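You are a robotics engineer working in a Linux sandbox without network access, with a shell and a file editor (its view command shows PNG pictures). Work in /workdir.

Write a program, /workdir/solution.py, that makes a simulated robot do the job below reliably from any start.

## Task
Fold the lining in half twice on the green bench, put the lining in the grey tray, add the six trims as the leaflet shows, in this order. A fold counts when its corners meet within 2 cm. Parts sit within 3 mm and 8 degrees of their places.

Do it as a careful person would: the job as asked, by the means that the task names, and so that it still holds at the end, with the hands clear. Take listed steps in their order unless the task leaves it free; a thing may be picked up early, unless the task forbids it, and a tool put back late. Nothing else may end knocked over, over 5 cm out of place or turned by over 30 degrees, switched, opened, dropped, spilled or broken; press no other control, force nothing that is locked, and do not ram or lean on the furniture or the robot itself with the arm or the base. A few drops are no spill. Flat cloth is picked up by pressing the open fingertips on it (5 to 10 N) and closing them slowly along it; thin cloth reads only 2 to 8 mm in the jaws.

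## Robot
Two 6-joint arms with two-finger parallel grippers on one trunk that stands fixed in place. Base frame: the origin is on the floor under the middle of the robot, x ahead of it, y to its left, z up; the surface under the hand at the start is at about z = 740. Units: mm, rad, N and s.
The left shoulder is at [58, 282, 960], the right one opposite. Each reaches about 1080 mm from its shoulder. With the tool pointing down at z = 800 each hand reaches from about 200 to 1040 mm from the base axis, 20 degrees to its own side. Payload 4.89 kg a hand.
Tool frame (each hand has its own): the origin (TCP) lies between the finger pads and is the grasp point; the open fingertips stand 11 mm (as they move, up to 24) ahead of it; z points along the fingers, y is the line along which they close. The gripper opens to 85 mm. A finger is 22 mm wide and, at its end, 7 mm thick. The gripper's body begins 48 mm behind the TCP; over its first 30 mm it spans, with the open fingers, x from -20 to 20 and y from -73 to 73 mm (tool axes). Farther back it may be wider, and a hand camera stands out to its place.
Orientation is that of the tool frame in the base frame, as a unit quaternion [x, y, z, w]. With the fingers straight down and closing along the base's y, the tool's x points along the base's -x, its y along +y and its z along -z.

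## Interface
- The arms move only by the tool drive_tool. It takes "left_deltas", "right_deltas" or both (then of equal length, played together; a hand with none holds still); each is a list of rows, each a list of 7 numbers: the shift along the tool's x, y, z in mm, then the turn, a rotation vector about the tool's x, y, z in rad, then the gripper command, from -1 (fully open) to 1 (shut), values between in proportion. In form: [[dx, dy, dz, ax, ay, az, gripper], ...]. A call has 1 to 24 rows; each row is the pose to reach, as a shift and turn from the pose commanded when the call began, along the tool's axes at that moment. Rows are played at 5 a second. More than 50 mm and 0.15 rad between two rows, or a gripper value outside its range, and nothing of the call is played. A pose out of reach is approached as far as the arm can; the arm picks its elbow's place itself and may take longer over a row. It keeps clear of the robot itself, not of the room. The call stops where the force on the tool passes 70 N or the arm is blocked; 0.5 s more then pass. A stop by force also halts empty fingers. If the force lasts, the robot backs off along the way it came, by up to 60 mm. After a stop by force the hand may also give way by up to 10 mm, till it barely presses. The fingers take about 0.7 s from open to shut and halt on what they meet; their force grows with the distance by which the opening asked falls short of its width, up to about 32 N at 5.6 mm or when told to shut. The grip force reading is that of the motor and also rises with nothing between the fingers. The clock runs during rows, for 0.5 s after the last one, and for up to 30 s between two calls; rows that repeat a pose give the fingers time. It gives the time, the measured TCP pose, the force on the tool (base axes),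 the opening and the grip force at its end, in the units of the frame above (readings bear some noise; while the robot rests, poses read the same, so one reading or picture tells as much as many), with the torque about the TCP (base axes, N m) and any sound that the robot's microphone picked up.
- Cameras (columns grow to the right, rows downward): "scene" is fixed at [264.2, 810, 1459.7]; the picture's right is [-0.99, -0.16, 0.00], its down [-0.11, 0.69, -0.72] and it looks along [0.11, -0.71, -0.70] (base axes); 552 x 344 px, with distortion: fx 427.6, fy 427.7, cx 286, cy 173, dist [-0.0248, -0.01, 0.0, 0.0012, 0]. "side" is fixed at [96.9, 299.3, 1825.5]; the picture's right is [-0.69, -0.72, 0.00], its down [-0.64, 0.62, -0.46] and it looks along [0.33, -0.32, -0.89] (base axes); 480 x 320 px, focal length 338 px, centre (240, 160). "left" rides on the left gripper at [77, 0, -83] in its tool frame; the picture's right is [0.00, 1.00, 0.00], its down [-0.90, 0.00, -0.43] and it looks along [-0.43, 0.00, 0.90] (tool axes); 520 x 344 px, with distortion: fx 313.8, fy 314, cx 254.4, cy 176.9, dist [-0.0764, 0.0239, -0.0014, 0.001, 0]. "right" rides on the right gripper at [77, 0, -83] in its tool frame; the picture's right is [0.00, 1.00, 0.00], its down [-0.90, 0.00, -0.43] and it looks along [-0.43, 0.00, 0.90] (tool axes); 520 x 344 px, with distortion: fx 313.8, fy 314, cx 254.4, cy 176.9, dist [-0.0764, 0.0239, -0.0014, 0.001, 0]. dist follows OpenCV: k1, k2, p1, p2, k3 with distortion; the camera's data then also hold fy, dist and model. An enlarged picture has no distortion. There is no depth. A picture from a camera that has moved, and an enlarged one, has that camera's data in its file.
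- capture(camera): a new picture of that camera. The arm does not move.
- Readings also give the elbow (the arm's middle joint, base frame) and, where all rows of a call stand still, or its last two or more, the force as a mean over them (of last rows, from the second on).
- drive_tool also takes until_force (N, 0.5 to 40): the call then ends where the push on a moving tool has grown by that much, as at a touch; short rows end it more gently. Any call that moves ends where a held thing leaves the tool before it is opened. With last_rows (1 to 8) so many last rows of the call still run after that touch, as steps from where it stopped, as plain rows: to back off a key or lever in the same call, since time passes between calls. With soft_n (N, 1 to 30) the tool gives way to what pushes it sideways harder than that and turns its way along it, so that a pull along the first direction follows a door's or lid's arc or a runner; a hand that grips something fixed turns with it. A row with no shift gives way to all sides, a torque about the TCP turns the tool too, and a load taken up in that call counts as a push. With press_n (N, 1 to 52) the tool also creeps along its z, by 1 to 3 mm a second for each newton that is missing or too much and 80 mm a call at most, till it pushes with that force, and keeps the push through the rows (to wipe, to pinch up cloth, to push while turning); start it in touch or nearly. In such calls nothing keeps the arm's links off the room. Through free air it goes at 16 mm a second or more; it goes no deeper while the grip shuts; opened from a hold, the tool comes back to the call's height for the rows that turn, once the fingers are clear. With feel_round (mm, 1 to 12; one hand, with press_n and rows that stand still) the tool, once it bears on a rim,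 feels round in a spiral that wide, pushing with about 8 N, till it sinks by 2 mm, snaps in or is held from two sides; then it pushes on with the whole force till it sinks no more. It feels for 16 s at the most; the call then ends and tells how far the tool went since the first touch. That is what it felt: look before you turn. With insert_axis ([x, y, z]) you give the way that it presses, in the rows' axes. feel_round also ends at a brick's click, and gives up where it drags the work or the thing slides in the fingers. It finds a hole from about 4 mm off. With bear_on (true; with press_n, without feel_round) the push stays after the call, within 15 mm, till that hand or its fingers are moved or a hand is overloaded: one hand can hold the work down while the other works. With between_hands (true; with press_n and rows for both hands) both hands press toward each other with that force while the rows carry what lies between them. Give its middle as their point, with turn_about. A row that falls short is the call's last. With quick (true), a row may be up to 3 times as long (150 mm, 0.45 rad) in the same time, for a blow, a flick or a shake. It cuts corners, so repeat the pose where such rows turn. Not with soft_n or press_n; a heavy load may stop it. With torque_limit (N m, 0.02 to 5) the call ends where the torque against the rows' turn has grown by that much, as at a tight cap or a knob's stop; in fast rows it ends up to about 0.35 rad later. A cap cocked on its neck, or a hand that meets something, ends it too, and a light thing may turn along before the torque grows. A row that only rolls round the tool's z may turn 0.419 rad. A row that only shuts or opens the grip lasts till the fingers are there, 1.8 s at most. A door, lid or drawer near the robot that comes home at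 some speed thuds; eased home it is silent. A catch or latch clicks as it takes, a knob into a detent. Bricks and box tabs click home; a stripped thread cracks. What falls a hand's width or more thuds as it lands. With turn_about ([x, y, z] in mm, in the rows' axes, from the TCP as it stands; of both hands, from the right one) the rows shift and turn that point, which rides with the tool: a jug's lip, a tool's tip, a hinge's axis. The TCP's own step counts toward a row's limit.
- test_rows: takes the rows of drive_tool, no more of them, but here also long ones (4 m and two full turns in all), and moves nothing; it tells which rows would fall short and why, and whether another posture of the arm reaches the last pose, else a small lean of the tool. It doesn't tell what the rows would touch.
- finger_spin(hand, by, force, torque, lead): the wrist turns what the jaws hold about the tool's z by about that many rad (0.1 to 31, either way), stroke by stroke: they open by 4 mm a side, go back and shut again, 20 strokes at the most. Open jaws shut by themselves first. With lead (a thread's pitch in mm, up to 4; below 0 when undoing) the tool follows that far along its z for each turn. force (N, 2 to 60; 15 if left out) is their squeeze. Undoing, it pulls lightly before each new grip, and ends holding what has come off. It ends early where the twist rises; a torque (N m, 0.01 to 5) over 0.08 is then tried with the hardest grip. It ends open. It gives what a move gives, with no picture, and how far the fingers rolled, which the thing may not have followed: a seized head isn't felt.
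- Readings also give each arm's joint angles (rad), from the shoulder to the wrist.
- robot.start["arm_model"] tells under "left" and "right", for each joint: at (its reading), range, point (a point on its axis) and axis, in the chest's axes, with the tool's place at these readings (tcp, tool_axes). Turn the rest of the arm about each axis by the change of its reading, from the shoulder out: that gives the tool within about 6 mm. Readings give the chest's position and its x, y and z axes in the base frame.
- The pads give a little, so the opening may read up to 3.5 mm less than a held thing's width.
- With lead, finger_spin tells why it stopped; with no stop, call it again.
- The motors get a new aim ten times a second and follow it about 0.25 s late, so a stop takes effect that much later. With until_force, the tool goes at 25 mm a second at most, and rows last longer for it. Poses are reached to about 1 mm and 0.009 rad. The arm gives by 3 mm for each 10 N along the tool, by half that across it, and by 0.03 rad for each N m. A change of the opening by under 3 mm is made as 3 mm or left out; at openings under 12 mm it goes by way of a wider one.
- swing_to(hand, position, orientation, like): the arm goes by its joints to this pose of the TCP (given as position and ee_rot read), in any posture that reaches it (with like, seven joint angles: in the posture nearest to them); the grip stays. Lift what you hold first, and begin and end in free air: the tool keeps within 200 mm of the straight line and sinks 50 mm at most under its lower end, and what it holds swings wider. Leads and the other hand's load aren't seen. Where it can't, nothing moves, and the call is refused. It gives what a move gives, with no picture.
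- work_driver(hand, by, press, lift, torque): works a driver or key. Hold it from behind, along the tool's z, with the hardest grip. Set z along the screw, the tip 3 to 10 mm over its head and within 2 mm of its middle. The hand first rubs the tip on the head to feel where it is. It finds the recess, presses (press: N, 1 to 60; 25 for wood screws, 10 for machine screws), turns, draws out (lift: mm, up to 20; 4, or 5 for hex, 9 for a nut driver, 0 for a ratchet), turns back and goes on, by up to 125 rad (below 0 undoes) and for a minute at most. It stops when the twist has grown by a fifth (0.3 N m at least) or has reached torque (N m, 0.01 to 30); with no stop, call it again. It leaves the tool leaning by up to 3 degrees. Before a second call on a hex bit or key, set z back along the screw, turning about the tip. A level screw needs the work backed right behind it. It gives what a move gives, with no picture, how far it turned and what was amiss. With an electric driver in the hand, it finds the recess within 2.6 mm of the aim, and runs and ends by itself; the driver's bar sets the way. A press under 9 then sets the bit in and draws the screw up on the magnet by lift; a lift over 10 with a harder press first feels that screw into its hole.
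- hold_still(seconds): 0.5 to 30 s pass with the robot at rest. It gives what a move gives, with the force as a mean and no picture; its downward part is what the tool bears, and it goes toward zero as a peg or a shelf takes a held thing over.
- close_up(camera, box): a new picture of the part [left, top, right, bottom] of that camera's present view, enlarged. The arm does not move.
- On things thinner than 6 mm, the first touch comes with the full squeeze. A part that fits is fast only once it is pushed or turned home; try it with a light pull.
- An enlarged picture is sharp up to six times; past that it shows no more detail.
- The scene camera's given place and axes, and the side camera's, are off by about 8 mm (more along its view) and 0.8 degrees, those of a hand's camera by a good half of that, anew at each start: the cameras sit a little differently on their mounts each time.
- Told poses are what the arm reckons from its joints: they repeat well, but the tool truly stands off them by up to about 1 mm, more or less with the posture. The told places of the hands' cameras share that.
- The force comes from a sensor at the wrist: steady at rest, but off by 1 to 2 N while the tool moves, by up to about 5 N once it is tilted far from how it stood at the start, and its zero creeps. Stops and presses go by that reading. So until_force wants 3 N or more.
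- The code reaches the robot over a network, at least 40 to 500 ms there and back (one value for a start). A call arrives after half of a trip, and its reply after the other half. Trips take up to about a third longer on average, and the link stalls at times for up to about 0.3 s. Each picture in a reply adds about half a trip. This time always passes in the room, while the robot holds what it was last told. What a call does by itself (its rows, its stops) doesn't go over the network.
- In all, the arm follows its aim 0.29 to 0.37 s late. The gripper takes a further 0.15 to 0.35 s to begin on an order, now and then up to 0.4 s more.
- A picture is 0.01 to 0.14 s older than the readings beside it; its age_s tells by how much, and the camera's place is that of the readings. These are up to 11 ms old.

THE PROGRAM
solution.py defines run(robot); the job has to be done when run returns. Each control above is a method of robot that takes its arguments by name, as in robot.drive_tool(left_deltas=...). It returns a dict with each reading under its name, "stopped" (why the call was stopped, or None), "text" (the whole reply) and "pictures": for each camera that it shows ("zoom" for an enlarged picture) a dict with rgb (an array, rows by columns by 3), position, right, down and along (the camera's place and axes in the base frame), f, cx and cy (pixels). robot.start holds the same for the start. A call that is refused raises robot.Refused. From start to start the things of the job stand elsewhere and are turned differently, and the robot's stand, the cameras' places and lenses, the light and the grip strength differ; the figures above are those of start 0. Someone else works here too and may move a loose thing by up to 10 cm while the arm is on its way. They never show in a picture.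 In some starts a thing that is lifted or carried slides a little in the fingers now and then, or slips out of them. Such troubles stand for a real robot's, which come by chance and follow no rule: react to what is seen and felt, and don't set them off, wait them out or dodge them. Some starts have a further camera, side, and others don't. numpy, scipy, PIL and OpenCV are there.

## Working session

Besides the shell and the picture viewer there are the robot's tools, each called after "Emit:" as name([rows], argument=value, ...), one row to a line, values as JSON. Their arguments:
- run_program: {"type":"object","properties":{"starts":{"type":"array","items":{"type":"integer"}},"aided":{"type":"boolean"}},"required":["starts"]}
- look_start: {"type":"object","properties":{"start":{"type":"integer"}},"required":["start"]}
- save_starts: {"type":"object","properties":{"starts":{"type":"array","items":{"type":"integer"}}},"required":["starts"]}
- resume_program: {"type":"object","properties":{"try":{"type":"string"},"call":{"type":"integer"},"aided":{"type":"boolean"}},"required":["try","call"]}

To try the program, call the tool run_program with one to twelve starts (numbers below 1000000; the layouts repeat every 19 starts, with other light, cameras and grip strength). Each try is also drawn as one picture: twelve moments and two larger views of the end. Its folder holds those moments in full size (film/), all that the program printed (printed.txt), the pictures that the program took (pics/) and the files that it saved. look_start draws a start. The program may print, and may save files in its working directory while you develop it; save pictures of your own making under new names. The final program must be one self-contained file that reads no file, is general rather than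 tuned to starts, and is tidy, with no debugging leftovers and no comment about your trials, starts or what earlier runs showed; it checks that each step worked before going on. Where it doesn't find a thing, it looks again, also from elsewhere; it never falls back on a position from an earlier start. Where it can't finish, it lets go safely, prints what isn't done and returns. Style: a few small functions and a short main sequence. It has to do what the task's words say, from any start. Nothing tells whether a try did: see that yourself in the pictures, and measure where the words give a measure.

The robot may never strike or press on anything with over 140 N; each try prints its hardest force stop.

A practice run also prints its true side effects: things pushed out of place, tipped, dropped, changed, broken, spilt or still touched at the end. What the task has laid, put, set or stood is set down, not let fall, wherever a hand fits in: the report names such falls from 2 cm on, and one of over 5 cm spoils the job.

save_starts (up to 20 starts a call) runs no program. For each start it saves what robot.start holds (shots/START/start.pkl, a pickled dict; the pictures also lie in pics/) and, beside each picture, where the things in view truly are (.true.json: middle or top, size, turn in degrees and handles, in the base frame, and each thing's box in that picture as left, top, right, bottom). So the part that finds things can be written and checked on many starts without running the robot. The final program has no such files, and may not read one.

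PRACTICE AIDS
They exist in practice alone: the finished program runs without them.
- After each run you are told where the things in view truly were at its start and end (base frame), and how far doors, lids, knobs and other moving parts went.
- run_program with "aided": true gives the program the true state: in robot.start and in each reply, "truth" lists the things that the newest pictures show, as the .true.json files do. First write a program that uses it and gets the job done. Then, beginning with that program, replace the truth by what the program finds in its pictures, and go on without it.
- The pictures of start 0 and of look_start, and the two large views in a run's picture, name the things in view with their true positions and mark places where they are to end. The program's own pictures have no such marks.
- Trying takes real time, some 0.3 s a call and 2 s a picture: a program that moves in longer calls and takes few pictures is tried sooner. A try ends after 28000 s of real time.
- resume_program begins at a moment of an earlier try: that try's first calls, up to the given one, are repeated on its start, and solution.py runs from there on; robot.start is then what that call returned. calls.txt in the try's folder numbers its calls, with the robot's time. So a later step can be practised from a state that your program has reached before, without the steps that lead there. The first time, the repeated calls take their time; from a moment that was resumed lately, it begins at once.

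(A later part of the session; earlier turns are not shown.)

```bash
cd /workdir; cat dev/p4_spread.py; cat dev/e67.py; cat dev/e59.py; cat dev/dbg.py
```

```text
# ---------------------------------------------------------------- spreading the lining

SIGN = {'left': 1, 'right': -1}
INSET = 13.             # the lining is pinched this far from its edge


def slide(rig, start, end):
    """The right hand draws the cloth from `start` to `end` under its fingertips; briskly, as a long touch chatters."""
    axes = max((off_body('right', at(xy, BENCH), tool())[1] for xy in (start, (start + end) / 2, end)), key=lambda a: a[2, 2])
    rig.opening['right'] = 0
    rig.move({'right': [by_tips(at(start, BENCH + height), axes) for height in (160, 40)]})
    rig.go('right', *by_tips(at(start, BENCH + 4 + 8 * abs(axes[2, 0])), axes), step=10)
    shares = [0] * 3 + [*np.linspace(0, 1, 2 + int(np.linalg.norm(end - start) / 13))]
    shifts = [at((end - start) * share, 0) for share in shares] + [at(end - start, 40)]
    rig.press({'right': [[*shift @ axes, 0, 0, 0, 0] for shift in shifts]}, 7)
    rig.shift(['right'], 40 * Z)


def opening_pull(bench, lining, pulled):
    """The start and end of the pull at a tip most likely to open the lining; tips near `pulled` have just had one."""
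    options = []
    for corner in lining.corners():
        wanted = np.clip(260 - np.linalg.norm(corner.place - lining.centre), 50, 150) * (1.4 if lining.area < 55000 else 1)
        start = corner.place + (18 + wanted / 12) * unit(sum(corner.edges))
        fresh = 0.1 if min((np.linalg.norm(start - last) for last in pulled), default=99) < 45 else 1
        for swerve in range(-60, 61, 10):
            way = bearing(heading(unit(-sum(corner.edges)) + unit(corner.place - lining.centre)) + swerve)
            roomy = 1 + np.clip((bench.spot - lining.centre) @ way / 300, -0.5, 0.5)
            worth = fresh * roomy * np.cos(np.radians(swerve)) / (1 + corner.doubt / 3)
            ends = start + np.arange(30, wanted + 1, 10)[:, None] * way
            options += [(-worth * np.linalg.norm(end - start), *start, *end) for end in ends[bench.allows(start, ends)]]
    if not options:
        raise Failed('no corner of the lining is within reach')
    return np.reshape(min(options)[1:], (2, 2))


def awkwardness(bench, middle, course, spare=0):
    """By how much the ends of the middle line lie outside the hands' easy reach, for a fold along `course`."""
    misses = [3 * (np.abs(course) - 50)]
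    for hand, nearest in (('left', 300), ('right', 380)):
        xy = middle + SIGN[hand] * bearing(course + 90) * (SIDE / 2 - INSET)
        out = np.linalg.norm(xy - SHOULDER[hand], axis=-1)
        past_body = np.abs(xy @ leftward(SHOULDER[hand])) / out
        misses += [nearest - out, out - 850, 255 - past_body, 70 - bench.room(xy), bench.wall + 170 - xy[..., 1]]
    return np.maximum(np.add(misses, spare), 0).sum(0)


def tows(lining):
    """Pulls near the open lining's edge, which it follows like a trailer: their start, end and new middle, from its middle; and its turn."""
    for own in [np.roll([way * 0.86, share], k) for way in (1, -1) for share in np.linspace(-0.86, 0.86, 5) for k in (0, 1)]:
        start, outline = np.c_[lining.ahead, lining.across] @ (own * lining.size / 2), lining.outline - lining.middle
        if cv2.pointPolygonTest(outline.astype(np.float32), start, True) < 14:
            continue
        radius = np.linalg.norm(start)
        for skew, length in product(range(-48, 49, 16), (30, 55, 85, 120, 170)):
            way = heading(start) - skew
            if ((outline - start) @ bearing(way)).max() < 45:
                fading = np.exp(-0.9 * (length - 8) * radius / (radius ** 2 + 122 ** 2))
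                rest = 2 * np.degrees(np.arctan(np.tan(np.radians(skew / 2)) * fading))
                yield [start, start + length * bearing(way), start + (length - 8) * bearing(way) - radius * bearing(way + rest)], rest - skew


def towing_pull(bench, lining, ahead):
    """The start and end of the first of the fewest pulls that bring the lining within reach for a fold along `ahead`."""
    moves, turns = map(np.array, zip(*tows(lining)))
    middle, angle, spent, first, best = lining.middle[None], np.zeros(1), np.zeros(1), None, (np.inf, None)
    for _ in range(6):
        ways = middle[:, None, None] + turned(moves, angle[:, None, None])
        old, new = np.nonzero(bench.allows(ways[:, :, 0], ways[:, :, 1]) & (spent[:, None] + 12 < best[0]))
        if not len(old):
            break
        middle, angle, first = ways[old, new, 2], angle[old] + turns[new], ways[0, new, :2] if first is None else first[old]
        rim = middle[:, None] + turned(lining.outline[::50] - lining.middle, angle[:, None])
        spent = spent[old] + 12 + 2 * np.maximum(15 - bench.room(rim).min(1), 0)
        cost = spent + awkwardness(bench, middle, half_turn(heading(ahead) + angle), 15)
        best = min(best, (cost.min(), first[cost.argmin()].tolist()), key=lambda option: option[0])
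        order = np.argsort(spent)
        kept = order[np.unique(np.round(np.c_[middle / 25, angle / 5])[order], axis=0, return_index=True)[1]]
        middle, angle, spent, first = middle[kept], angle[kept], spent[kept], first[kept]
    return opening_pull(bench, lining, []) if best[1] is None else np.array(best[1])


def folding_ways(lining):
    """The directions for the first fold, the better one first: there the twill makes the inner layer fall short, so that it nests."""
    ways = sorted((lining.ahead, lining.across), key=lambda way: -lining.twill(bearing(heading(way) + 45)))
    return [bearing(half_turn(heading(way))) for way in ways]


def middle_line(lining, ahead):
    """The ends of the middle line across `ahead`, each measured from a flat corner; None if the lining is too rumpled."""
    square = np.c_[ahead, leftward(ahead)]
    outline = (lining.outline - lining.middle) @ square
    half, ends = np.ptp(outline, axis=0) / 2, {}
    sharp = [(*(corner.place - lining.middle) @ square, 10 if corner.doubt > 1.2 else 20) for corner in lining.corners() if corner.doubt < 2.5]
    for hand in HANDS:
        marks = np.array([along for along, aside, skew in sharp if SIGN[hand] * aside > half[1] - skew - 4 and abs(along) > half[0] - skew])
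        edge = outline[(np.abs(outline[:, 0]) < 50) & (SIGN[hand] * outline[:, 1] > 0), 1]
        if np.abs(2 * half - SIDE - 2).max() > 8 or not len(marks) or np.abs(edge).min() < half[1] - 12:
            return None
        along = np.average(marks - np.sign(marks) * (SIDE / 2 - 1.5), weights=np.exp((np.abs(marks) - SIDE / 2) / 6))
        ends[hand] = lining.edge(lining.middle + along * ahead, SIGN[hand] * leftward(ahead))
    return ends


def spread_out(rig, bench):
    """Pulls the lining flat and within reach, and tells the ends of its middle line. A tucked corner falls open in the fold."""
    lining, pulled, idle, towed = find_lining(rig, bench.spot), [], 0, 0
    for _ in range(40):
        ways = folding_ways(lining)
        ahead = ways[idle > 4 and not middle_line(lining, ways[0]) and bool(middle_line(lining, ways[1]))]
        ends = middle_line(lining, ahead)
        if ends and awkwardness(bench, lining.middle, heading(ahead)) <= 3 * towed:
            return ends
        area, guess, towed = lining.area, lining.centre, towed + bool(ends)
        try:
            tow = ends or (idle % 2 and lining.area > 0.6 * SIDE ** 2)
            start, end = towing_pull(bench, lining, ahead) if tow else opening_pull(bench, lining, pulled[-2:])
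            slide(rig, start, end)
            pulled, guess = pulled + [end], guess + (end - start) / 2
        except Failed:
            bench.longest = max(bench.longest * 0.36, 45)
            put_down(rig)
        lining = find_lining(rig, guess)
        idle = 0 if lining.area > area + 2500 else idle + (not ends)
    raise Failed('the lining could not be spread flat')


# ---------------------------------------------------------------- taking cloth

def pinch(rig, poses, opening, drift=0., first=7):
    """Presses the open fingertips on the cloth and closes them slowly along it; a pose is (place, axes).

    With a drift of 1 or -1, one finger stays where it is and the other one goes all the way.
    """
    openings = [opening] * 6 + [*np.linspace(opening, 0, min(int(opening / 4) + 2, 16))[1:], 0, 0, 0]
    for force in (first, 10.5, 10.5):
        rig.opening.update(dict.fromkeys(poses, opening))
        for heights, step in (((200, 30) if force == first else (30,), 48), ((3,), 8)):
            rig.move({hand: [by_tips(at(xy, BENCH + h), axes) for h in heights] for hand, (xy, axes) in poses.items()}, step=step)
        rig.press({hand: [[0, drift * (opening - now) / 2, 0, 0, 0, 0, now] for now in openings] for hand in poses}, force)
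        rig.grip(poses, 0, 0)
        note('pressed')
        poses = {hand: pose for hand, pose in poses.items() if rig.gap(hand) < 0.8}
        if not poses:
            return
        rig.shift(poses, 25 * Z)
    raise Failed('the lining could not be pinched up')


def holding(rig, hands):
    if min(rig.gap(hand) for hand in hands) < 0.8:
        raise Failed('the lining is not in the fingers')


def put_down(rig):
    """Lowers whatever cloth the hands still hold, lets go of it and draws the hands back."""
    shut = [hand for hand in HANDS if rig.opening[hand] < 15]
    held = [hand for hand in shut if rig.gap(hand) > 0.8]
    drop = min((rig.tips(hand)[2] - BENCH - 15 for hand in held), default=0)
    with suppress(Failed):
        if drop > 80:
            rig.shift(held, -Z * (drop - 80), step=30)
        if drop > 3:
            rig.shift(held, -Z * min(drop, 80), until_force=5)
    with suppress(Failed):
        if shut:
            rig.grip(shut, 10, 20, 30, 30, 30)
    close = np.linalg.norm(rig.place('left') - rig.place('right')) < 260
    for hand, other in (HANDS, HANDS[::-1]):
        with suppress(Failed):
            if rig.place(hand)[2] < TRAVEL - 120:
                apart = unit((rig.place(hand) - rig.place(other)) * [1, 1, 0]) * 50 * close
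                back = rig.place(hand) - 45 * rig.axes(hand)[:, 2]
                rig.move({hand: [(back, None), (back + apart + 50 * Z, None)]}, step=15)
_fw = folding_ways; V = {}
def folding_ways(lining): return _fw(lining)[::-1] if V['wrong'] else _fw(lining)
def add_trim(*a): pass
def nudge(rig, packet, force, slant):
    ahead, back = packet.ahead, packet.across
    c = tcorners()[_order, :2]; low = c[np.argmin(c @ back)]
    dx, dy = (c[3] - low) @ np.c_[ahead, back]
    angle = np.clip(np.degrees(np.arctan2(dx, dy)), -slant, slant)
    way = bearing(heading(back) - angle); spare = 11 * abs(np.sin(np.radians(angle)))
    opening = (dy + 2 + spare / 2) / (way @ back); end = max(opening - np.hypot(dx, dy) - 2, 5)
    centre = low - 32 * ahead + back * (5 + spare / 2) + way * opening / 2
    axes = tool(heading(way) - 90); axes = turn(-axes[:, 0], 1) @ axes
    rig.opening['left'] = opening
    rig.go('left', *by_tips(at(centre, BENCH + 55), axes))
    rig.go('left', *by_tips(at(centre, BENCH + 10), axes), step=10)
    openings = [opening] * 7 + [*np.linspace(opening, end, max(int((opening - end) / 4), 1) + 1)[1:]] + [end] * 3
    rig.press({'left': [[0, -(opening - now) / 2, 0, 0, 0, 0, now] for now in openings]}, force)
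    log('NUDGE f', force, 'angle', int(angle), 'open', int(opening), int(end), st(rig, ['left']))
    rig.grip(['left'], end + 4, end + 4)
    rig.shift(['left'], 50 * Z, step=15)
def side_look(rig, packet):
    rig.look_at('left', at(packet.middle + 55 * packet.ahead - 65 * packet.across, 750), 200, roll=40); log('SIDE', _n[0])
def stow_lining(rig, packet):
    park(rig, 'right')
    tray = find_tray(rig)
    home, back = tray.point(COMPARTMENT), tray.axes[:2, 1]
    put_in_tray(rig, packet, home[:2] + 20 * back, back)
    packet = packet_in_tray(rig, tray); note('stowed', packet, 0); side_look(rig, packet)
    for n, how in enumerate(V['plan']):
        c = tcorners()[_order, :2] @ packet.across
        if how == 's':
            log('STROKE'); stroke(rig, packet, back)
        elif c[3] - c.min() > 10: nudge(rig, packet, *how)
        else: continue
        packet = packet_in_tray(rig, tray); note('stowed', packet, n + 1); side_look(rig, packet)
    return tray
_run3 = run
def run(robot):
    plans = [[(12, 25), (20, 25), 's', (6, 25)], [(6, 25), (6, 0), 's', (20, 25)], [(20, 25), (20, 0), 's', (12, 25)], ['s', (20, 25), (6, 25), (12, 0)]]
    V.update(variant([dict(wrong=w, plan=p) for w in (1, 0, 1) for p in plans], 'e67')); _run3(robot)
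_ff, _sf, _pit, _run, _at = first_fold, second_fold, put_in_tray, run, add_trim
_fl = find_lining; _stage = ['']; _ends = [None]
def first_fold(rig, bench, ends):
    tlog('RESULT flat'); _ends[0] = (tcorners(), ends); r = _ff(rig, bench, ends); _stage[0] = 'strip'; return r
def second_fold(*a):
    r = _sf(*a); _stage[0] = 'packet'; return r
def find_lining(rig, *a):
    r = _fl(rig, *a)
    if _stage[0] == 'strip': tlog('RESULT strip ' + str(is_strip(r)) + str(r.size)); order(*_ends[0])
    if _stage[0] == 'packet': layers('packet ' + _short(r).split('[\'')[0], r.ahead); tlog('RESULT packet')
    _stage[0] = ''
    return r
_note = note
def note(tag, *a):
    if tag == 'stowed': layers(f'tray{a[1] or ""} ' + _short(a[0]).split('[\'')[0], a[0].ahead); tlog(f'RESULT tray{a[1] or ""}')
    else: _note(tag, *a)
def add_trim(rig, tray, placed):
    _at(rig, tray, placed); log('RESULT', KIT[len(placed)][0].name, rig.state['clock'])
_sv = survey
def survey(rig):
    b = _sv(rig); keep(rig, b); log('site', b.site, 'spot', b.spot, 'wall', b.wall); return b
trace('find_lining', 'first_fold', 'raise_end', 'take_corners', 'second_fold', 'put_in_tray', 'survey', 'put_down', 'opening_pull', 'towing_pull', 'fold_lining', 'stow_lining', 'add_trim', 'find_tray', state=('pinch', 'slide'))
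def run(robot):
    try: _run(robot)
    except Exception:
        import traceback; log('RESULT CRASH', traceback.format_exc()[-600:])
CAP[0] = 1100


import pickle, time, functools, os
np.set_printoptions(precision=1, suppress=True, linewidth=200)
_log = open('log.txt', 'a'); _t0 = time.time(); _n = [0]; _calls = [0]; _rig = [None]
def log(*a): print(*a, file=_log, flush=True)
def truth(name, state=None):
    return [t for t in (state or _last[0]).get('truth') or [] if t['name'] == name]
_last = [{}]; CAP = [420]
def st(rig, hands=HANDS):
    return ' '.join(f"{h[0]}{rig.place(h)} F{rig.force(h)} g{rig.gap(h)}/{rig.state[h + '_grip_force']}" for h in hands)
class _Robot:
    def __init__(s, r): s._r = r; s.start = _last[0] = r.start; s.Refused = r.Refused
    def __getattr__(s, k):
        def f(**kw):
            _calls[0] += 1
            if _calls[0] > CAP[0]: raise SystemExit('calls')
            r = getattr(s._r, k)(**kw)
            if r.get('truth'): _last[0] = r
            if k in ('capture', 'close_up'):
                _n[0] += 1
                cam = kw['camera']
                pickle.dump({'r': r, 'fix': _rig[0].fix.get(cam) if _rig[0] else None, 'hand': cam}, open(f's{_n[0]:03d}_{cam[0]}.pkl', 'wb'))
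                cv2.imwrite(f's{_n[0]:03d}_{cam[0]}.png', next(iter(r['pictures'].values()))['rgb'][:, :, ::-1])
            elif k != 'test_rows':
                extra = [l for l in r['text'].split('\n') if not any(w in l for w in ('_position', '_ee_rot', '_force', '_torque', '_gap', 'joint', 'elbow', 'chest', 'clock', 'mean force', 'stops so far', 'hardest press'))]
                extra = [l[:260] for l in extra + [l for l in r['text'].split('\n') if 'short' in l or 'reach' in l or 'other arm' in l] if 'stopped in' not in l]
                if r.get('stopped') or extra: log(f"    !call {_calls[0]} {k} {[(a, b) for a, b in kw.items() if 'deltas' not in a]} stopped={str(r.get('stopped'))[:75]} {extra}")
            return r
        return f
_init = Rig.__init__
def _rinit(s, robot):
    _init(s, _Robot(robot)); _rig[0] = s
Rig.__init__ = _rinit
def _short(a):
    if isinstance(a, (Rig, Bench)): return ''
    if isinstance(a, Corner): return f'C{a.place} d{a.doubt:.1f}'
    if isinstance(a, Lining):
        t = truth('lining')
        return f"L area {a.area / 9.6e4:.2f} c{a.centre} size{a.size} fill {a.fill:.3f} rot {heading(a.ahead):.0f} {[_short(c) for c in a.corners()[:4]]}" + (f" TRUE {[[int(x) for x in c] for c in t[0]['own_corners']]} open {t[0]['lies_open']}" if t else '')
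    if isinstance(a, dict): return str({k: _short(v) for k, v in a.items()})
    if isinstance(a, (tuple, list)): return '(' + ' '.join(_short(v) for v in a) + ')'
    if isinstance(a, np.ndarray) and a.size > 6: return ''
    if isinstance(a, float): return f'{a:.1f}'
    if hasattr(a, '__dict__'): return type(a).__name__ + str({k: _short(v) for k, v in a.__dict__.items() if isinstance(v, (float, int, str, np.ndarray)) and np.size(v) < 7})
    return str(a)
def trace(*names, state=()):
    for name in names + tuple(state):
        def wrap(f, name=name):
            def g(*a, **k):
                c = _calls[0]
                try: r = f(*a, **k)
                except Failed as e: log(f'{name} FAILED {e}'); raise
                rig = _rig[0]
                log(f"[{c}-{_calls[0]} s{_n[0]} t{rig.state['clock']:.0f} r{time.time() - _t0:.0f}] {name} {' '.join(_short(x) for x in a)} {_short(k) if k else ''} -> {_short(r) if r is not None else ''}", st(rig) if name in state else '')
                return r
            return g
        if name in globals(): globals()[name] = wrap(globals()[name])
def keep(rig, bench, **more):
    pickle.dump(dict(fix=rig.fix, bench=bench.__dict__, **more), open('keep.pkl', 'wb'))
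def restore(rig, run):
    import glob
    k = pickle.load(open((glob.glob(f'/workdir/runs/{run}/keep.pkl') + glob.glob(f'/workdir/keeps/{run}/keep.pkl'))[0], 'rb'))
    rig.fix = k['fix']; b = Bench.__new__(Bench); b.__dict__.update(k['bench'])
    for h in HANDS: rig.opening[h] = 0. if rig.state[h + '_grip_force'] > 8 else rig.gap(h)
    return b
def variant(table, name):
    import fcntl
    with open(f'/workdir/tmp/count_{name}', 'a+') as f:
        fcntl.flock(f, fcntl.LOCK_EX); f.seek(0); n = len(f.read()); f.write('x')
    v = table[n % len(table)]; log('VARIANT', n, v); return v
def tcorners():
    return np.array(truth('lining')[0]['own_corners'])
def tlog(tag):
    t = truth('lining')[0]; c = tcorners()
    log(tag, [[int(x) for x in p] for p in c], 'sides', [int(np.linalg.norm(c[i] - c[i - 1])) for i in range(4)], 'open', t['lies_open'], 'top', t['top_z'], {k: v for k, v in t.items() if k not in ('name', 'centre', 'corners', 'top_z', 'own_corners', 'lies_open', 'box')})

def spread():
    c = tcorners(); return int(max(np.linalg.norm(a - b) for a in c for b in c))
def rel(tag):
    c = tcorners(); log('REL', tag, [[int(x) for x in p] for p in c - c.mean(0)], 'at', c.mean(0).astype(int), 'spread', spread(), 'top', truth('lining')[0]['top_z'])
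TN = {'webbing roll': 'small webbing roll', 'thread cone': 'small thread cone', 'zip tape roll': 'zip tape roll', 'bobbin': 'wound bobbin', 'buckle': 'strap buckle', 'tray': 'grey tray'}
def _sight(s):
    t = [t for t in truth(TN[s.shape.name]) if 'centre' in t]
    t = min(t, key=lambda t: np.linalg.norm(t['centre'] - s.middle)) if t else None
    return f"<{s.shape.name[:3]} {s.score:.2f} {s.middle} t{s.tilt:.0f}" + (f" err{s.middle - t['centre']} t{t['tilt']}" + (f" y{heading(s.axes[:, 0]):.1f}/{t['yaw'] + 90}>" if s.shape is TRAY else '>') if t else ' unseen>')
def note(tag, *a):
    rig = _rig[0]
    if tag in ('guess', 'grasp', 'again', 'gripped', 'inhand', 'aside', 'seat', 'tray', 'down2', 'felt', 'seated', 'failed'):
        return log(f"  [{_calls[0]} s{_n[0]} t{rig.state['clock']:.0f}] {tag}", *[_sight(x) if isinstance(x, Sighting) else round(x, 2) if isinstance(x, float) else ' | '.join(l for l in x.split('\n') if not re.match(r'(left|right|chest|clock)', l))[:400] if isinstance(x, str) else x for x in a])
    if tag in ('free', 'pressed'): log('  NOTE', tag, st(rig))
    elif tag == 'stage': layers(a[0])
    elif tag == 'leg': log('  NOTE', tag, st(rig, ['right']))
    elif tag == 'step':
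        rig.look('left'); rel(f'{a[0]} ' + st(rig, ['left']))
    elif tag == 'spine':
        rig.look('left'); rel('spine ' + st(rig, ['left']))
    elif tag == 'edge': rel(f'edge {a[0]} ' + st(rig, ['right']))
    elif tag == 'hang':
        rig.look('left'); log('  NOTE hang', [[int(x) for x in c - rig.tips('left') * [1, 0, 1]] for c in tcorners()])
    elif tag in ('held', 'down'):
        rig.look('left'); c = tcorners(); k = np.argsort(np.linalg.norm(c - rig.tips('left'), axis=1))
        log('  NOTE', tag, [(c[i] - rig.tips('left')) @ rig.axes('left') for i in k[:2]], st(rig))
    else: log('  NOTE', tag, *a, 'TRUE', [[int(x) for x in p] for p in tcorners()] if truth('lining') else '')
def layout(robot):
    import json, glob
    mine = {t['name']: np.array(t['centre']) for t in robot.start['truth'] if 'centre' in t}
    def far(n):
        things = json.load(open(glob.glob(f'/workdir/shots/{n}/**/*scene*.true.json', recursive=True)[0]))['things']
        return sum(np.linalg.norm(mine[t['name']] - t['centre']) for t in things if t['name'] in ('lining', 'zip tape roll') and t['name'] in mine)
    return min(range(19), key=far)
def survey_left(rig):
    park(rig, *HANDS)
    pictures = [rig.look_at('left', np.array(target, float), *how).picture for target, *how in SURVEY]
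    rig.fix['left'] = mount_error(pictures); pickle.dump(dict(fix=rig.fix), open('keep.pkl', 'wb'))
    return [View(p, rig.fix['left']) for p in pictures]
_order = []
def layers(tag, ahead=None, hand='left'):
    """offsets of L2, L3, L4 from L1 in the frame (ahead, leftward)"""
    rig = _rig[0]
    if ahead is None: rig.look(hand); ahead = bearing(heading(rig.axes(hand)[:, 1]) - 90)
    if not truth('lining'): return log('LAY', tag, 'unseen')
    c = tcorners(); R = np.c_[ahead, leftward(ahead)]
    if not _order:
        b = int(np.argmin(c[:, 2])); n = sorted([(b + 1) % 4, (b + 3) % 4], key=lambda j: c[j, 2])
        _order.extend([b, n[0], (b + 2) % 4, n[1]])
    d = (c[_order][:, :2] - c[_order[0], :2]) @ R
    log('LAY', tag, *['(%d,%d)' % tuple(np.round(p)) for p in d[1:]], '=', spread(), 'z', (c[_order, 2] - 740).astype(int), 'L1', ((c[_order[0], :2] - rig.tips(hand)[:2]) @ R).astype(int), 'g', rig.gap(hand), 'F', rig.force(hand))
def order(flat, ends):
    """L1..L4 from the flat lining: near right, far right, far left, near left"""
    side = unit(ends['left'] - ends['right']); mid = (ends['left'] + ends['right']) / 2
    u, v = (flat[:, :2] - mid) @ -leftward(side), (flat[:, :2] - mid) @ side
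    _order[:] = [int(np.argmax(a * u + b * v)) for a, b in ((-1, -1), (1, -1), (1, 1), (-1, 1))]
    log('ORDER', _order, 'heading', round(heading(side) - 90))
```

```bash
cd /workdir; cat dev/p6_trimsee.py dev/p7_trims.py
```

```text
# ---------------------------------------------------------------- seeing the tray and the trims

PLATE = 757.            # height of the tray's plate, which carries the pegs
RANDOM = np.random.default_rng(0)


def ring(radius, z, count, centre=(0, 0), span=180):
    """An edge is a list of short strokes, each a pair of points."""
    return [[at(centre + radius * bearing(a + more), z) for more in (-1, 1)] for a in (np.arange(count) * 2 + 1) * span / count - span]


def line(start, end, count):
    return [[np.add(start, np.subtract(end, start) * (k + more) / count) for more in (0.4, 0.6)] for k in range(count)]


def frame(xs, ys, z, count):
    corners = [(xs[0], ys[0], z), (xs[1], ys[0], z), (xs[1], ys[1], z), (xs[0], ys[1], z)]
    return sum((line(corners[k - 1], corners[k], count) for k in range(4)), [])


def flanks(upper, lower, count):
    """The sides of a round thing, between two (radius, z); x points towards the camera."""
    return sum((line((0, way * upper[0], upper[1]), (0, way * lower[0], lower[1]), count) for way in (1, -1)), [])


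class Shape:
    """A thing in its own frame: its edges, and points that have its colour. A trim's origin is the middle of its top."""

    def __init__(self, name, edges, colour=None, body=(), width=0., height=0., round_=True):
        self.name, self.edges, self.colour, self.body = name, np.array(edges), colour, np.array(body)
        self.width, self.height, self.round = width, height, round_


def spool(name, colour, radii, height):
    edges = sum((ring(radius, 0, 24) for radius in radii), ring(radii[0], -height, 12, span=80))
    return Shape(name, edges + flanks((radii[0], 0), (radii[0], -height), 4), colour,
                 np.mean(ring(0.7 * radii[0], -height / 4, 12), 1), 2 * radii[0], height)


WEBBING = spool('webbing roll', 'black', (28, 11.2, 9), 25)
ZIP_TAPE = spool('zip tape roll', 'blue', (25, 8.4, 6), 30)
BOBBIN = spool('bobbin', 'white', (12.6, 2.9), 11.5)
THREAD = 'red', np.mean(ring(7, -5.75, 12), 1)      # what a bobbin shows when it stands on its rim
CONE = Shape('thread cone', ring(11.1, 0, 20) + ring(6.5, 0, 12) + ring(11.1, -8.5, 8, span=80) + ring(17.5, -14, 16) +
             ring(23.5, -67, 10, span=80) + ring(21.5, -72, 8, span=80) + ring(21.5, -78, 8, span=80) +
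             flanks((17.5, -14), (23.5, -67), 10), 'red', np.mean(ring(15, -40, 12), 1), 38, 78)
BUCKLE = Shape('buckle', frame((-16, 16), (-32, 32), 0, 10) + frame((-16, 16), (-32, 32), -10, 8) +
               frame((-13.5, 13.5), (19, 28.6), 0, 4) + frame((-13.5, 13.5), (-19, -28.6), 0, 4), 'dark',
               np.mean(frame((-13, 13), (-17, 17), -2, 3), 1), 33, 10.3, False)
PEGS = [(130, 85, 35, 6.5), (133, 0, 51, 4), (130, -85, 34, 3.4), (74, 40, 20, 1.3), (74, 95, 20, 1.3)]
POCKET = np.array([75., -45.])
COMPARTMENT = np.array([-60., 0., -11.])
TRAY = Shape('tray', frame((-165, 45), (-125, 125), 10, 16) + line((40, -120, 10), (40, 120, 10), 10) +
             line((165, -125, 0), (165, 125, 0), 20) + sum((line((55, y, 0), (165, y, 0), 10) for y in (-125, 125)), []) +
             sum((ring(radius, z, 8, (x, y)) for x, y, z, radius in PEGS), []) +
             sum((frame(POCKET[0] + np.array([-a, a]), POCKET[1] + np.array([-b, b]), 8.2, 4)
                  for a, b in ((17.15, 32.8), (20, 35.7))), []), round_=False)


def tints(rgb, grey):
    """Where a picture has each trim's colour, judged against the grey of the tray."""
    red, green, blue = np.moveaxis(np.log((cv2.GaussianBlur(rgb, (0, 0), 1.) + 4.) / (grey + 4)), -1, 0)
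    plain = (np.abs(red - blue) < 0.25) & (green - red < 0.17)
    return {'black': plain & (green < -0.6), 'dark': plain & (green < 0.15), 'white': plain & (green > -0.5),
            'blue': (blue - red > 0.7) & (blue > green), 'red': red - green > 0.55}


def sample(image, pixels):
    flat = np.clip(pixels, -9, 9999).astype(np.float32).reshape(len(pixels), -1, 2)
    return cv2.remap(image, flat, None, cv2.INTER_LINEAR, borderMode=cv2.BORDER_REPLICATE).reshape(*pixels.shape[:-1], -1)


def match(views, shape, places, axes, reach):
    """For each pose, how well the pictures change across the shape's edges (0 to 1), looking `reach` to either side."""
    total = count = 0
    for view in views:
        facing = axes
        if shape.round:
            side = np.cross(axes[..., 2], view.place - places + 1e-3)
            side /= np.linalg.norm(side, axis=1, keepdims=True)
            facing = np.stack([np.cross(side, axes[..., 2]), side, axes[..., 2]], -1)
        strokes = view.pixels(places[:, None] + shape.edges.reshape(-1, 3) @ np.swapaxes(facing, 1, 2))
        middle, along = (strokes[:, ::2] + strokes[:, 1::2]) / 2, strokes[:, ::2] - strokes[:, 1::2]
        step = max(round(2 * reach * view.lens[0, 0] / np.linalg.norm(places.mean(0) - view.place)) / 2, 1.)
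        along *= step / (np.linalg.norm(along, axis=-1, keepdims=True) + 1e-9)
        shade = view.shade(step / 2)
        cross, run = (np.linalg.norm(sample(shade, middle + way) - sample(shade, middle - way), axis=-1)
                      for way in (along[..., ::-1] * [1, -1], along))
        shown = view.shows(middle)
        total, count = total + np.sum(shown * np.maximum(cross - run, 0) / (cross + 0.3), 1), count + shown.sum(1)
    return total / np.maximum(count, 60)


class Sighting:
    """A shape at a pose, refined until its edges lie on those in the pictures; `doubt` is in mm and degrees."""

    def __init__(self, views, shape, place, axes, doubt, finest=0.3):
        self.shape, self.place, self.axes = shape, place, axes
        self.refine(views, doubt, finest)

    def refine(self, views, doubt, finest=0.3):
        shape, place, axes = self.shape, self.place, self.axes
        centre, spread = np.zeros(6), np.diag(np.square(doubt, dtype=float))
        for reach in [*np.geomspace(max(doubt[0], finest), finest, 10)] + [finest] * 4:
            tries = RANDOM.multivariate_normal(centre, spread, 240, check_valid='ignore')
            scores = match(views, shape, place + tries[:, :3], Rotation.from_rotvec(tries[:, 3:], degrees=True).as_matrix() @ axes, reach)
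            best = tries[np.argsort(-scores)[:30]]
            centre, spread = best.mean(0), 0.8 * (best - centre).T @ (best - centre) / 30 + 0.15 * spread
        self.score = scores.max()
        self.place, self.axes = place + centre[:3], Rotation.from_rotvec(centre[3:], degrees=True).as_matrix() @ axes
        self.up = self.axes[:, 2]
        self.tilt = np.degrees(np.arccos(np.clip(self.up[2], -1, 1)))
        self.middle = self.place - self.up * shape.height / 2

    def point(self, own):
        return self.place + np.asarray(own) @ self.axes.T

    def cloud(self):
        return self.point(self.shape.edges.mean(1))


def grid(xs, ys, step):
    return np.stack(np.meshgrid(np.arange(*xs, step), np.arange(*ys, step)), -1).reshape(-1, 2)


def likeliest(places, scores, count, apart):
    """The indices of the best scores whose places lie that far apart."""
    scores, chosen = scores.copy(), []
    while len(chosen) < count and len(scores) and scores.max() > 0:
        chosen.append(np.argmax(scores))
        scores[np.linalg.norm(places - places[chosen[-1]], axis=1) < apart] = 0
    return chosen


def tray_in(views):
    """The tray, wherever it stands in front of the robot."""
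    xy = grid((330, 640), (-60, 340), 6)
    places, turns = np.c_[xy, np.full(len(xy), PLATE)], [turn(Z, yaw) for yaw in range(-20, 21, 4)]
    scores = np.array([match(views, TRAY, places, axes[None], 4) for axes in turns])
    return max((Sighting(views, TRAY, places[k], turns[scores[:, k].argmax()], (3, 3, 0, 0, 0, 1.5), 1)
                for k in likeliest(places, scores.max(0), 4, 12)), key=lambda tray: tray.score)


def trims_in(views, shape, grey, spots, toppled):
    """Where among `spots` such a trim may be, the likeliest first; with `toppled`, also on its side."""
    masks = [tints(view.rgb, grey) for view in views]

    def coloured(places, axes):
        colour, body = THREAD if shape is BOBBIN and abs(axes[0, 2, 2]) < 0.5 else (shape.colour, shape.body)
        pixels = [view.pixels(places[:, None] + body @ np.swapaxes(axes, 1, 2)) for view in views]
        return np.max([np.mean(sample(np.float32(mask[colour]), uv)[..., 0] * view.shows(uv), 1)
                       for view, mask, uv in zip(views, masks, pixels)], 0)

    rests = [(turn(Z, yaw), shape.height) for yaw in (range(1) if shape.round else range(0, 180, 12))]
    rests += [(turn(Z, yaw) @ turn(Y, 93), shape.width / 2) for yaw in range(0, 360, 15) if shape.round and toppled]
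    poses = []
    for axes, height in rests:
        places = np.c_[spots, np.full(len(spots), BENCH + 7 + height)]
        places = places[coloured(places, axes[None]) > 0.6]
        if len(places):
            scores = match(views, shape, places, np.tile(axes, (len(places), 1, 1)), 3)
            poses += [(scores[k], places[k], axes) for k in likeliest(places, scores, 6, 20)]
    if not poses:
        return []
    scores, places, axes = map(np.array, zip(*poses))
    found = [Sighting(views, shape, places[k], axes[k], (3, 3, 6, 8, 8, 6), 1) for k in likeliest(places, scores, 4, 20)]
    for trim in found:
        trim.score *= min(coloured(trim.place[None], trim.axes[None])[0] / 0.8, 1)
    return sorted(found, key=lambda trim: -trim.score)


# ---------------------------------------------------------------- adding the trims

# In the leaflet's order: the trim, its seat on the tray, the height of the peg or pocket there.
KIT = [(shape, np.array(seat[:2], float), seat[2])
       for shape, seat in zip((WEBBING, CONE, ZIP_TAPE, BOBBIN, BOBBIN, BUCKLE), PEGS + [(*POCKET, 8)])]
GRIP_DEPTH = {WEBBING: 20, CONE: 38, ZIP_TAPE: 19, BOBBIN: 10, BUCKLE: 8.5}
SURE = {WEBBING: 0.45, CONE: 0.25, ZIP_TAPE: 0.45, BOBBIN: 0.45, BUCKLE: 0.33}
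LEAFLET = np.array([(172 + 0.57 * z, y, z - 17) for z in range(0, 200, 15) for y in range(-390, 40, 15)])
STOWED = np.array([COMPARTMENT + (x, y, 35) for x, y in grid((-75, 76), (-75, 76), 25)])


def clearance(place, axes, opening, cloud):
    """How near the left gripper and its camera come to any of those points."""
    seen = (cloud - place) @ axes
    back = reach_of_fingers(opening) - seen[:, 2]
    thick = np.interp(back, [35, 45, 95, 105], [11, 20, 20, 45])
    wide = np.interp(back, [0, 30, 45, 75], [opening / 2 + 8, opening / 2 + 14, opening / 2 + 32, opening / 6 + 60])
    gaps = np.max([np.abs(seen[:, 0]) - thick, np.abs(seen[:, 1]) - wide, -back], 0)
    return min(gaps.min(), np.linalg.norm(seen - CAMERA_AT, axis=1).min() - 35)


def strain(place, axes, opening, cloud):
    """The cost of a pose for the left arm: out of its easy reach, near to things, or turned far."""
    centre, forearm, _ = wrist('left', place, axes)
    out, rolled = centre[:2] - SHOULDER['left'], abs(twist('left', place, axes))
    misses = [285 - np.linalg.norm(out), np.linalg.norm(out) - 850, 240 - abs(leftward(unit(out)) @ centre[:2]),
              850 - forearm[2], 3 * (rolled - 140), BENCH + 45 - (place + axes @ CAMERA_AT)[2]]
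    return 10 * np.maximum(misses, 0).sum() + 6 * max(10 - clearance(place, axes, opening, cloud), 0) + rolled / 15


def easiest(rig, options):
    """Of options that begin with (cost, place, axes), the cheapest one that the left arm can reach from above."""
    for option in sorted(options, key=lambda option: option[0])[:40]:
        place, axes = option[1:3]
        if rig.reaches('left', rig.route('left', place - 50 * axes[:, 2] + 60 * Z, axes) + [(place - 3 * Z, axes)]):
            return option
    raise Failed('a place is out of reach')


def two_looks(rig, target):
    """A whole and an enlarged picture of the target from either side."""
    return zip(*[(rig.look_at('left', target, 270, roll=roll), rig.look('left', [135, 95, 375, 255])) for roll in (25, -25)])


def find_tray(rig):
    """The tray, and its grey as the left camera sees it."""
    for target in ([500, 120], [460, 0], [460, 240]):
        rig.rise(['left'], TRAVEL - 150)
        tray = tray_in([rig.look_at('left', at(target, BENCH), 500)])
        if tray.score > 0.25:
            views, _ = two_looks(rig, tray.point([80, 0, 20]))
            tray.refine(views, (2, 2, 1, 0, 0, 0.5))
            plate = views[0].pixels(tray.point([[(57, y, 0) for y in range(0, 120, 5)]]))
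            tray.grey = np.median(sample(views[0].rgb, plate)[0], 0)
            if tray.score > 0.3:
                return tray
    raise Failed('the tray was not found')


def fixtures(tray, placed):
    """Points on the tray, the leaflet behind it, the lining and the trims that are in their places."""
    trims = [at(seat, shape.height) + shape.edges.mean(1) for shape, seat, _ in placed]
    return tray.point(np.vstack([TRAY.edges.mean(1), LEAFLET, STOWED, *trims]))


def sighted(views, shape, place, axes):
    return max((Sighting(views, shape, place, axes, doubt) for doubt in ((3, 3, 4, 7, 7, 4), (2, 2, 3, 4, 4, 3))),
               key=lambda trim: trim.score)


def blot_out(view, tray, placed):
    """Paints over the trims that are in their places, so that none is taken for a loose one."""
    for shape, seat, _ in placed:
        hull = [at(seat + (shape.width / 2 + 6) * bearing(angle), z) for angle in range(0, 360, 30) for z in (0, shape.height + 2)]
        cv2.fillConvexPoly(view.rgb, cv2.convexHull(np.int32(view.pixels(tray.point(hull)))), (200, 170, 40))
    return view


def find_trim(rig, shape, tray, placed):
    """A loose trim of that shape, points on all that stands near it, and spots on the bare bench."""
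    for aside, toppled in ((240, shape is CONE), (0, shape is CONE), (240, True), (0, True), (520, True), (-300, True)):
        rig.rise(['left'], TRAVEL - 150)
        views = [blot_out(rig.look_at('left', tray.point([x, aside, 0]), 450), tray, placed) for x in (110, -70)]
        own = grid((-300, 300), (aside - 140, aside + 220), 4)
        spots = tray.point(np.c_[own, 0 * own[:, 0]])[(own[:, 0] < 170) | (own[:, 1] > 60), :2]
        spots = spots[spots[:, 0] > 220]
        for guess in trims_in(views, shape, tray.grey, spots, toppled)[:3]:
            if guess.score < 0.7 * SURE[shape]:
                break
            trim = sighted(list(two_looks(rig, guess.middle))[1], shape, guess.place, guess.axes)
            note('guess', guess, trim)
            if trim.score > SURE[shape] * (0.8 if trim.tilt > 45 and shape is BOBBIN else 1) and all(np.linalg.norm(trim.middle - tray.point([*seat, 5])) > 12 for _, seat, _ in placed):
                near = spots[np.linalg.norm(spots - trim.middle[:2], axis=1) < 130]
                others = [other.cloud() for kind in SURE for other in trims_in(views, kind, tray.grey, near, kind is CONE)[:2]
                          if other.score > SURE[kind] + 0.05 and np.linalg.norm(other.middle - trim.middle) > 22]
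                return trim, np.vstack([fixtures(tray, placed)] + others), bare_spots(views, trim.middle[:2])
    raise Failed(f'the {shape.name} was not found')


def bare_spots(views, near):
    """Spots with room on the bare bench within the left hand's easy reach, the nearest first."""
    origin, size = np.array([200., -500.]), np.array([600., 1300.])
    bare = np.any([ndimage.binary_opening(is_bench(view.plan(origin, size, BENCH, 4.))) for view in views], 0)
    spots = np.argwhere(ndimage.distance_transform_edt(ndimage.binary_closing(bare)) > 17)[::7] * 4 + origin
    spots = spots[np.abs(np.linalg.norm(spots - SHOULDER['left'], axis=1) - 560) < 200]
    return spots[np.argsort(np.linalg.norm(spots - near, axis=1))]


def outside(cloud, middle, shape):
    """The points that do not belong to a peg or pocket which holds such a trim there."""
    return cloud[np.linalg.norm(cloud[:, :2] - middle[:2], axis=1) > (10 if shape.round else 42)]


def grasps(trim):
    """The (cost, place, axes, width) of the ways to take a trim; with no cost it can go straight to its seat."""
    shape = trim.shape
    if trim.tilt > 45:
        tip, past = heading(trim.up), min(0.4 * shape.height, 16)
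        for lean in (55, 45, 20, 0, -20):
            tips = trim.middle + Z * max(3, 2 + bearing(abs(lean)) @ [past, 11] - shape.width / 2)
            for axes in (tool(tip, -lean), tool(tip + 180, lean)):
                yield 100 - lean, tips + axes[:, 2] * (past - reach_of_fingers(shape.width)), axes, shape.width + 4 * (shape is CONE)
        return
    for yaw in range(0, 360, 10 if shape.round else 90):
        crosswise = not shape.round and yaw % 180 == 0
        width = 64 if crosswise else shape.width
        for lean in range(-50, 51, 10):
            axes = trim.axes @ tool(yaw, lean)
            tips = trim.point([0, 0, 11 * np.sin(np.radians(abs(lean))) - GRIP_DEPTH[shape]])
            yield 40 * crosswise + 30 * bool(lean) + abs(lean), tips - axes[:, 2] * reach_of_fingers(width), axes, width


def pick_up(rig, trim, cloud, tried):
    """Takes the trim in the left hand; tells its pose in the tool's frame, and whether it can go straight to its seat."""
    def cost(extra, place, axes, width):
        again = sum(abs(axes[:, 1] @ closing) > 0.85 for closing in tried)
        return extra + 50 * again + 20 * abs(axes[2, 1]) + strain(place, axes, min(width + 14, OPEN), cloud)

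    shape, cloud = trim.shape, outside(cloud, trim.middle, trim.shape)
    _, place, axes, width, extra = easiest(rig, [(cost(*grasp), *grasp[1:], grasp[0]) for grasp in grasps(trim)])
    note('grasp', extra, _, heading(axes[:, 1]) - 90, clearance(place, axes, width + 14, cloud))
    over = place - axes[:, 2] * (GRIP_DEPTH[shape] + 25)
    rig.opening['left'] = min(width + 14, OPEN)
    rig.move({'left': rig.route('left', over + 70 * Z, axes) + [(over, axes)]})
    again = Sighting([rig.look('left')], shape, trim.place, trim.axes, (1.5, 1.5, 1, 2, 2, 2))
    note('again', again, again.place - trim.place)
    if again.score < 0.6 * SURE[shape] or np.linalg.norm(again.place - trim.place) > 6:
        raise Failed(f'the {shape.name} has been moved')
    tried.append(axes[:, 1])
    rig.go('left', place, axes, until_force=5)
    short = rig.place('left')[2] - place[2]
    if short > GRIP_DEPTH[shape] * 0.6:
        raise Failed(f'the fingers could not get round the {shape.name}')
    if rig.touched():
        rig.shift(['left'], -1.5 * axes[:, 2])
    rig.grip(['left'], width + 6, width, width - 6, 0, 0)
    note('gripped', short, rig.gap('left'))
    if abs(rig.gap('left') + 1 - width) > 6:
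        raise Failed(f'the {shape.name} is not in the fingers')
    tried.clear()
    return (axes.T @ (trim.place - rig.place('left')) * [1, 0, 1], axes.T @ trim.axes), extra == 0 and short < 3


def in_hand(rig, view, shape, hold):
    """How the trim sits in the tool's frame: as it was taken, unless the picture shows that it has slid."""
    if rig.gap('left') < shape.width - 8:
        raise Failed(f'the {shape.name} has slipped out of the fingers')
    place, axes = rig.place('left'), rig.axes('left')
    top, turned = place + axes @ hold[0], axes @ hold[1]
    trim = max((Sighting([view], shape, top, turned, doubt) for doubt in ((1, 1, 1, 2, 2, 1), (3, 3, 3, 7, 7, 3))),
               key=lambda seen: seen.score)
    moved = np.array([trim.place - top, trim.point([0, 0, -shape.height]) - top + turned[:, 2] * shape.height])
    slid = np.linalg.norm(np.cross(moved, unit(top - view.place)), axis=1).max()
    note('inhand', trim, axes.T @ (trim.place - place), hold[0], np.degrees(axes.T @ trim.up)[:2], slid)
    if slid < (1.8 if shape.round else 3.5) and np.linalg.norm(moved[0]) < 7:
        return hold
    pitch = np.degrees(np.cross(turned[:, 2], trim.up) @ axes[:, 1])
    return axes.T @ (trim.place - place) * [1, 0, 1], turn(Y, pitch) @ hold[1]


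def carrying(hold, place, axes):
    """The tool's pose that brings the held trim to that pose."""
    turned = axes @ hold[1].T
    return place - turned @ hold[0], turned


def carry(rig, shape, place, axes, cloud):
    """Takes the held trim to that pose of the tool, no higher than what stands on the way makes needful."""
    start = rig.place('left')
    way = start[:2] + np.linspace(0, 1, 40)[:, None] * (place - start)[:2]
    aside = np.linalg.norm(cloud[:, None, :2] - way, axis=2).min(1)
    below = max(shape.height - GRIP_DEPTH[shape], shape.width / 4) + FINGERS
    tops = cloud[:, 2] + np.interp(aside - shape.width / 2, [20, 30, 110, 120], [below + 10, -15, -45, -300])
    level = max(tops.max(), start[2] + 25, place[2])
    rig.go('left', at(start, level), step=25)
    rig.move({'left': rig.route('left', at(place, level), axes) + [(place, axes)]}, step=25)


def let_go(rig, width):
    rig.grip(['left'], *[min(width + more, OPEN) for more in (0, 4, 4, 4)])
    rig.shift(['left'], -35 * rig.axes('left')[:, 2], step=12)
    rig.shift(['left'], 50 * Z)


def give_up_hold(rig):
    """After a mishap: lowers whatever the left hand still holds until it stands, and draws the hand back."""
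    with suppress(Failed):
        if rig.opening['left'] == 0 and rig.gap('left') > 6:
            rig.go('left', at(rig.place('left'), BENCH + 20), until_force=4)
    with suppress(Failed):
        if rig.place('left')[2] < BENCH + 130:
            let_go(rig, max(rig.gap('left'), rig.opening['left'] - 4))


def set_aside(rig, shape, hold, cloud, spots):
    """Sets the held trim on the bare bench, upright if the hand can turn it so, to be taken afresh."""
    gap, options = rig.gap('left'), []
    upright = hold[1][2, 2] < -0.6
    for spot in spots[:40]:
        for yaw in range(0, 360, 15) if upright else [90]:
            axes = turn(Z, yaw) @ (np.eye(3) if upright else turn(Y, 90) @ turn(Z, heading(hold[1][2, :2])).T)
            place, axes = carrying(hold, at(spot, BENCH + (shape.height if upright else shape.width / 2 + 4)), axes)
            cost = strain(place, axes, gap + 12, cloud) + np.linalg.norm(spot - spots[0]) / 10
            options.append((cost + 8 * Rotation.from_matrix(axes @ rig.axes('left').T).magnitude(), place, axes))
    cost, place, axes = easiest(rig, options)
    note('aside', cost, place, axes[:, 2], heading(axes[:, 1]) - 90)
    carry(rig, shape, place + 30 * Z, axes, cloud)
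    if rig.go('left', place - 8 * Z, axes, until_force=4):
        rig.shift(['left'], 0.5 * Z)
    let_go(rig, gap + 6)


def put_on_seat(rig, shape, seat, rise, tray, hold, cloud):
    """Lowers the held trim on to its peg or into its pocket; tells whether it went home."""
    def pose(height):
        return carrying(hold, tray.point([*seat, shape.height + height]), tray.axes @ turn(Z, yaw))

    def home():
        return rig.place('left')[2] < pose(5.5)[0][2]

    around, options = outside(cloud, tray.point([*seat, 0]), shape), []
    for yaw in range(0, 360, 10 if shape.round else 180):
        options.append((strain(*pose(0), shape.width + 7, around), *pose(0), yaw))
    yaw = easiest(rig, options)[3]
    note('seat', heading(pose(0)[1][:, 1]) - 90, clearance(*pose(0), shape.width + 11, around))
    carry(rig, shape, *pose(rise + 18), cloud)
    for _ in range(3):
        rig.wait()
        view = rig.look('left')
        hold = in_hand(rig, view, shape, hold)
        before = tray.point([*seat, 0])
        tray.refine([view], (0.8, 0.8, 0, 0, 0, 0.2))
        note('tray', tray, tray.point([*seat, 0]) - before)
        rig.go('left', *pose(rise + 4), step=10)
        rig.go('left', *pose(-1), until_force=6)
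        note('down2', rig.place('left') - pose(0)[0], rig.force('left'), rig.touched())
        for feeling in ({}, {'feel_round': 4}):
            if not home():
                rig.drive({'left': [[0] * 7] * 14}, press_n=9, **feeling)
                note('felt', feeling, rig.place('left') - pose(0)[0], rig.force('left'))
        if home() and rig.gap('left') > shape.width - 8:
            let_go(rig, shape.width + 2)
            return True
        rig.go('left', at(rig.place('left'), pose(rise + 18)[0][2]), step=10)
    return False


def seated(rig, shape, seat, tray):
    """Whether such a trim sits properly on that seat; the pictures also tell where the tray is now."""
    rig.rise(['left'], TRAVEL - 200)
    whole, enlarged = two_looks(rig, tray.point([*seat, shape.height / 2]))
    tray.refine(whole, (2, 2, 0.3, 0, 0, 0.7))
    if tray.score < 0.25:
        vars(tray).update(vars(find_tray(rig)))
        whole, enlarged = two_looks(rig, tray.point([*seat, shape.height / 2]))
    trim = sighted(enlarged, shape, tray.point([*seat, shape.height]), tray.axes)
    off = trim.place - tray.point([*seat, shape.height])
    note('seated', tray, trim, off, half_turn(heading(trim.axes[:, 0]) - heading(tray.axes[:, 0])))
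    sure = SURE[shape] * (0.8 if shape.round else 1.1)      # the empty pocket has a buckle's outline
    return trim.score > sure and np.linalg.norm(off[:2]) < 3 and abs(off[2]) < 2.8 and trim.tilt < 7


def add_trim(rig, tray, placed):
    """Puts the next trim after those `placed` in its place."""
    shape, seat, rise = KIT[len(placed)]
    tried, offered = [], False
    for _ in range(12):
        try:
            if offered and seated(rig, shape, seat, tray):
                return
            offered = False
            trim, cloud, spots = find_trim(rig, shape, tray, placed)
            hold, offered = pick_up(rig, trim, cloud, tried)
            if not (offered and put_on_seat(rig, shape, seat, rise, tray, hold, cloud)):
                offered = False
                set_aside(rig, shape, hold, cloud, spots)
        except Failed as e:
            note('failed', e)
            give_up_hold(rig)
    raise Failed(f'the {shape.name} could not be put in its place')
```

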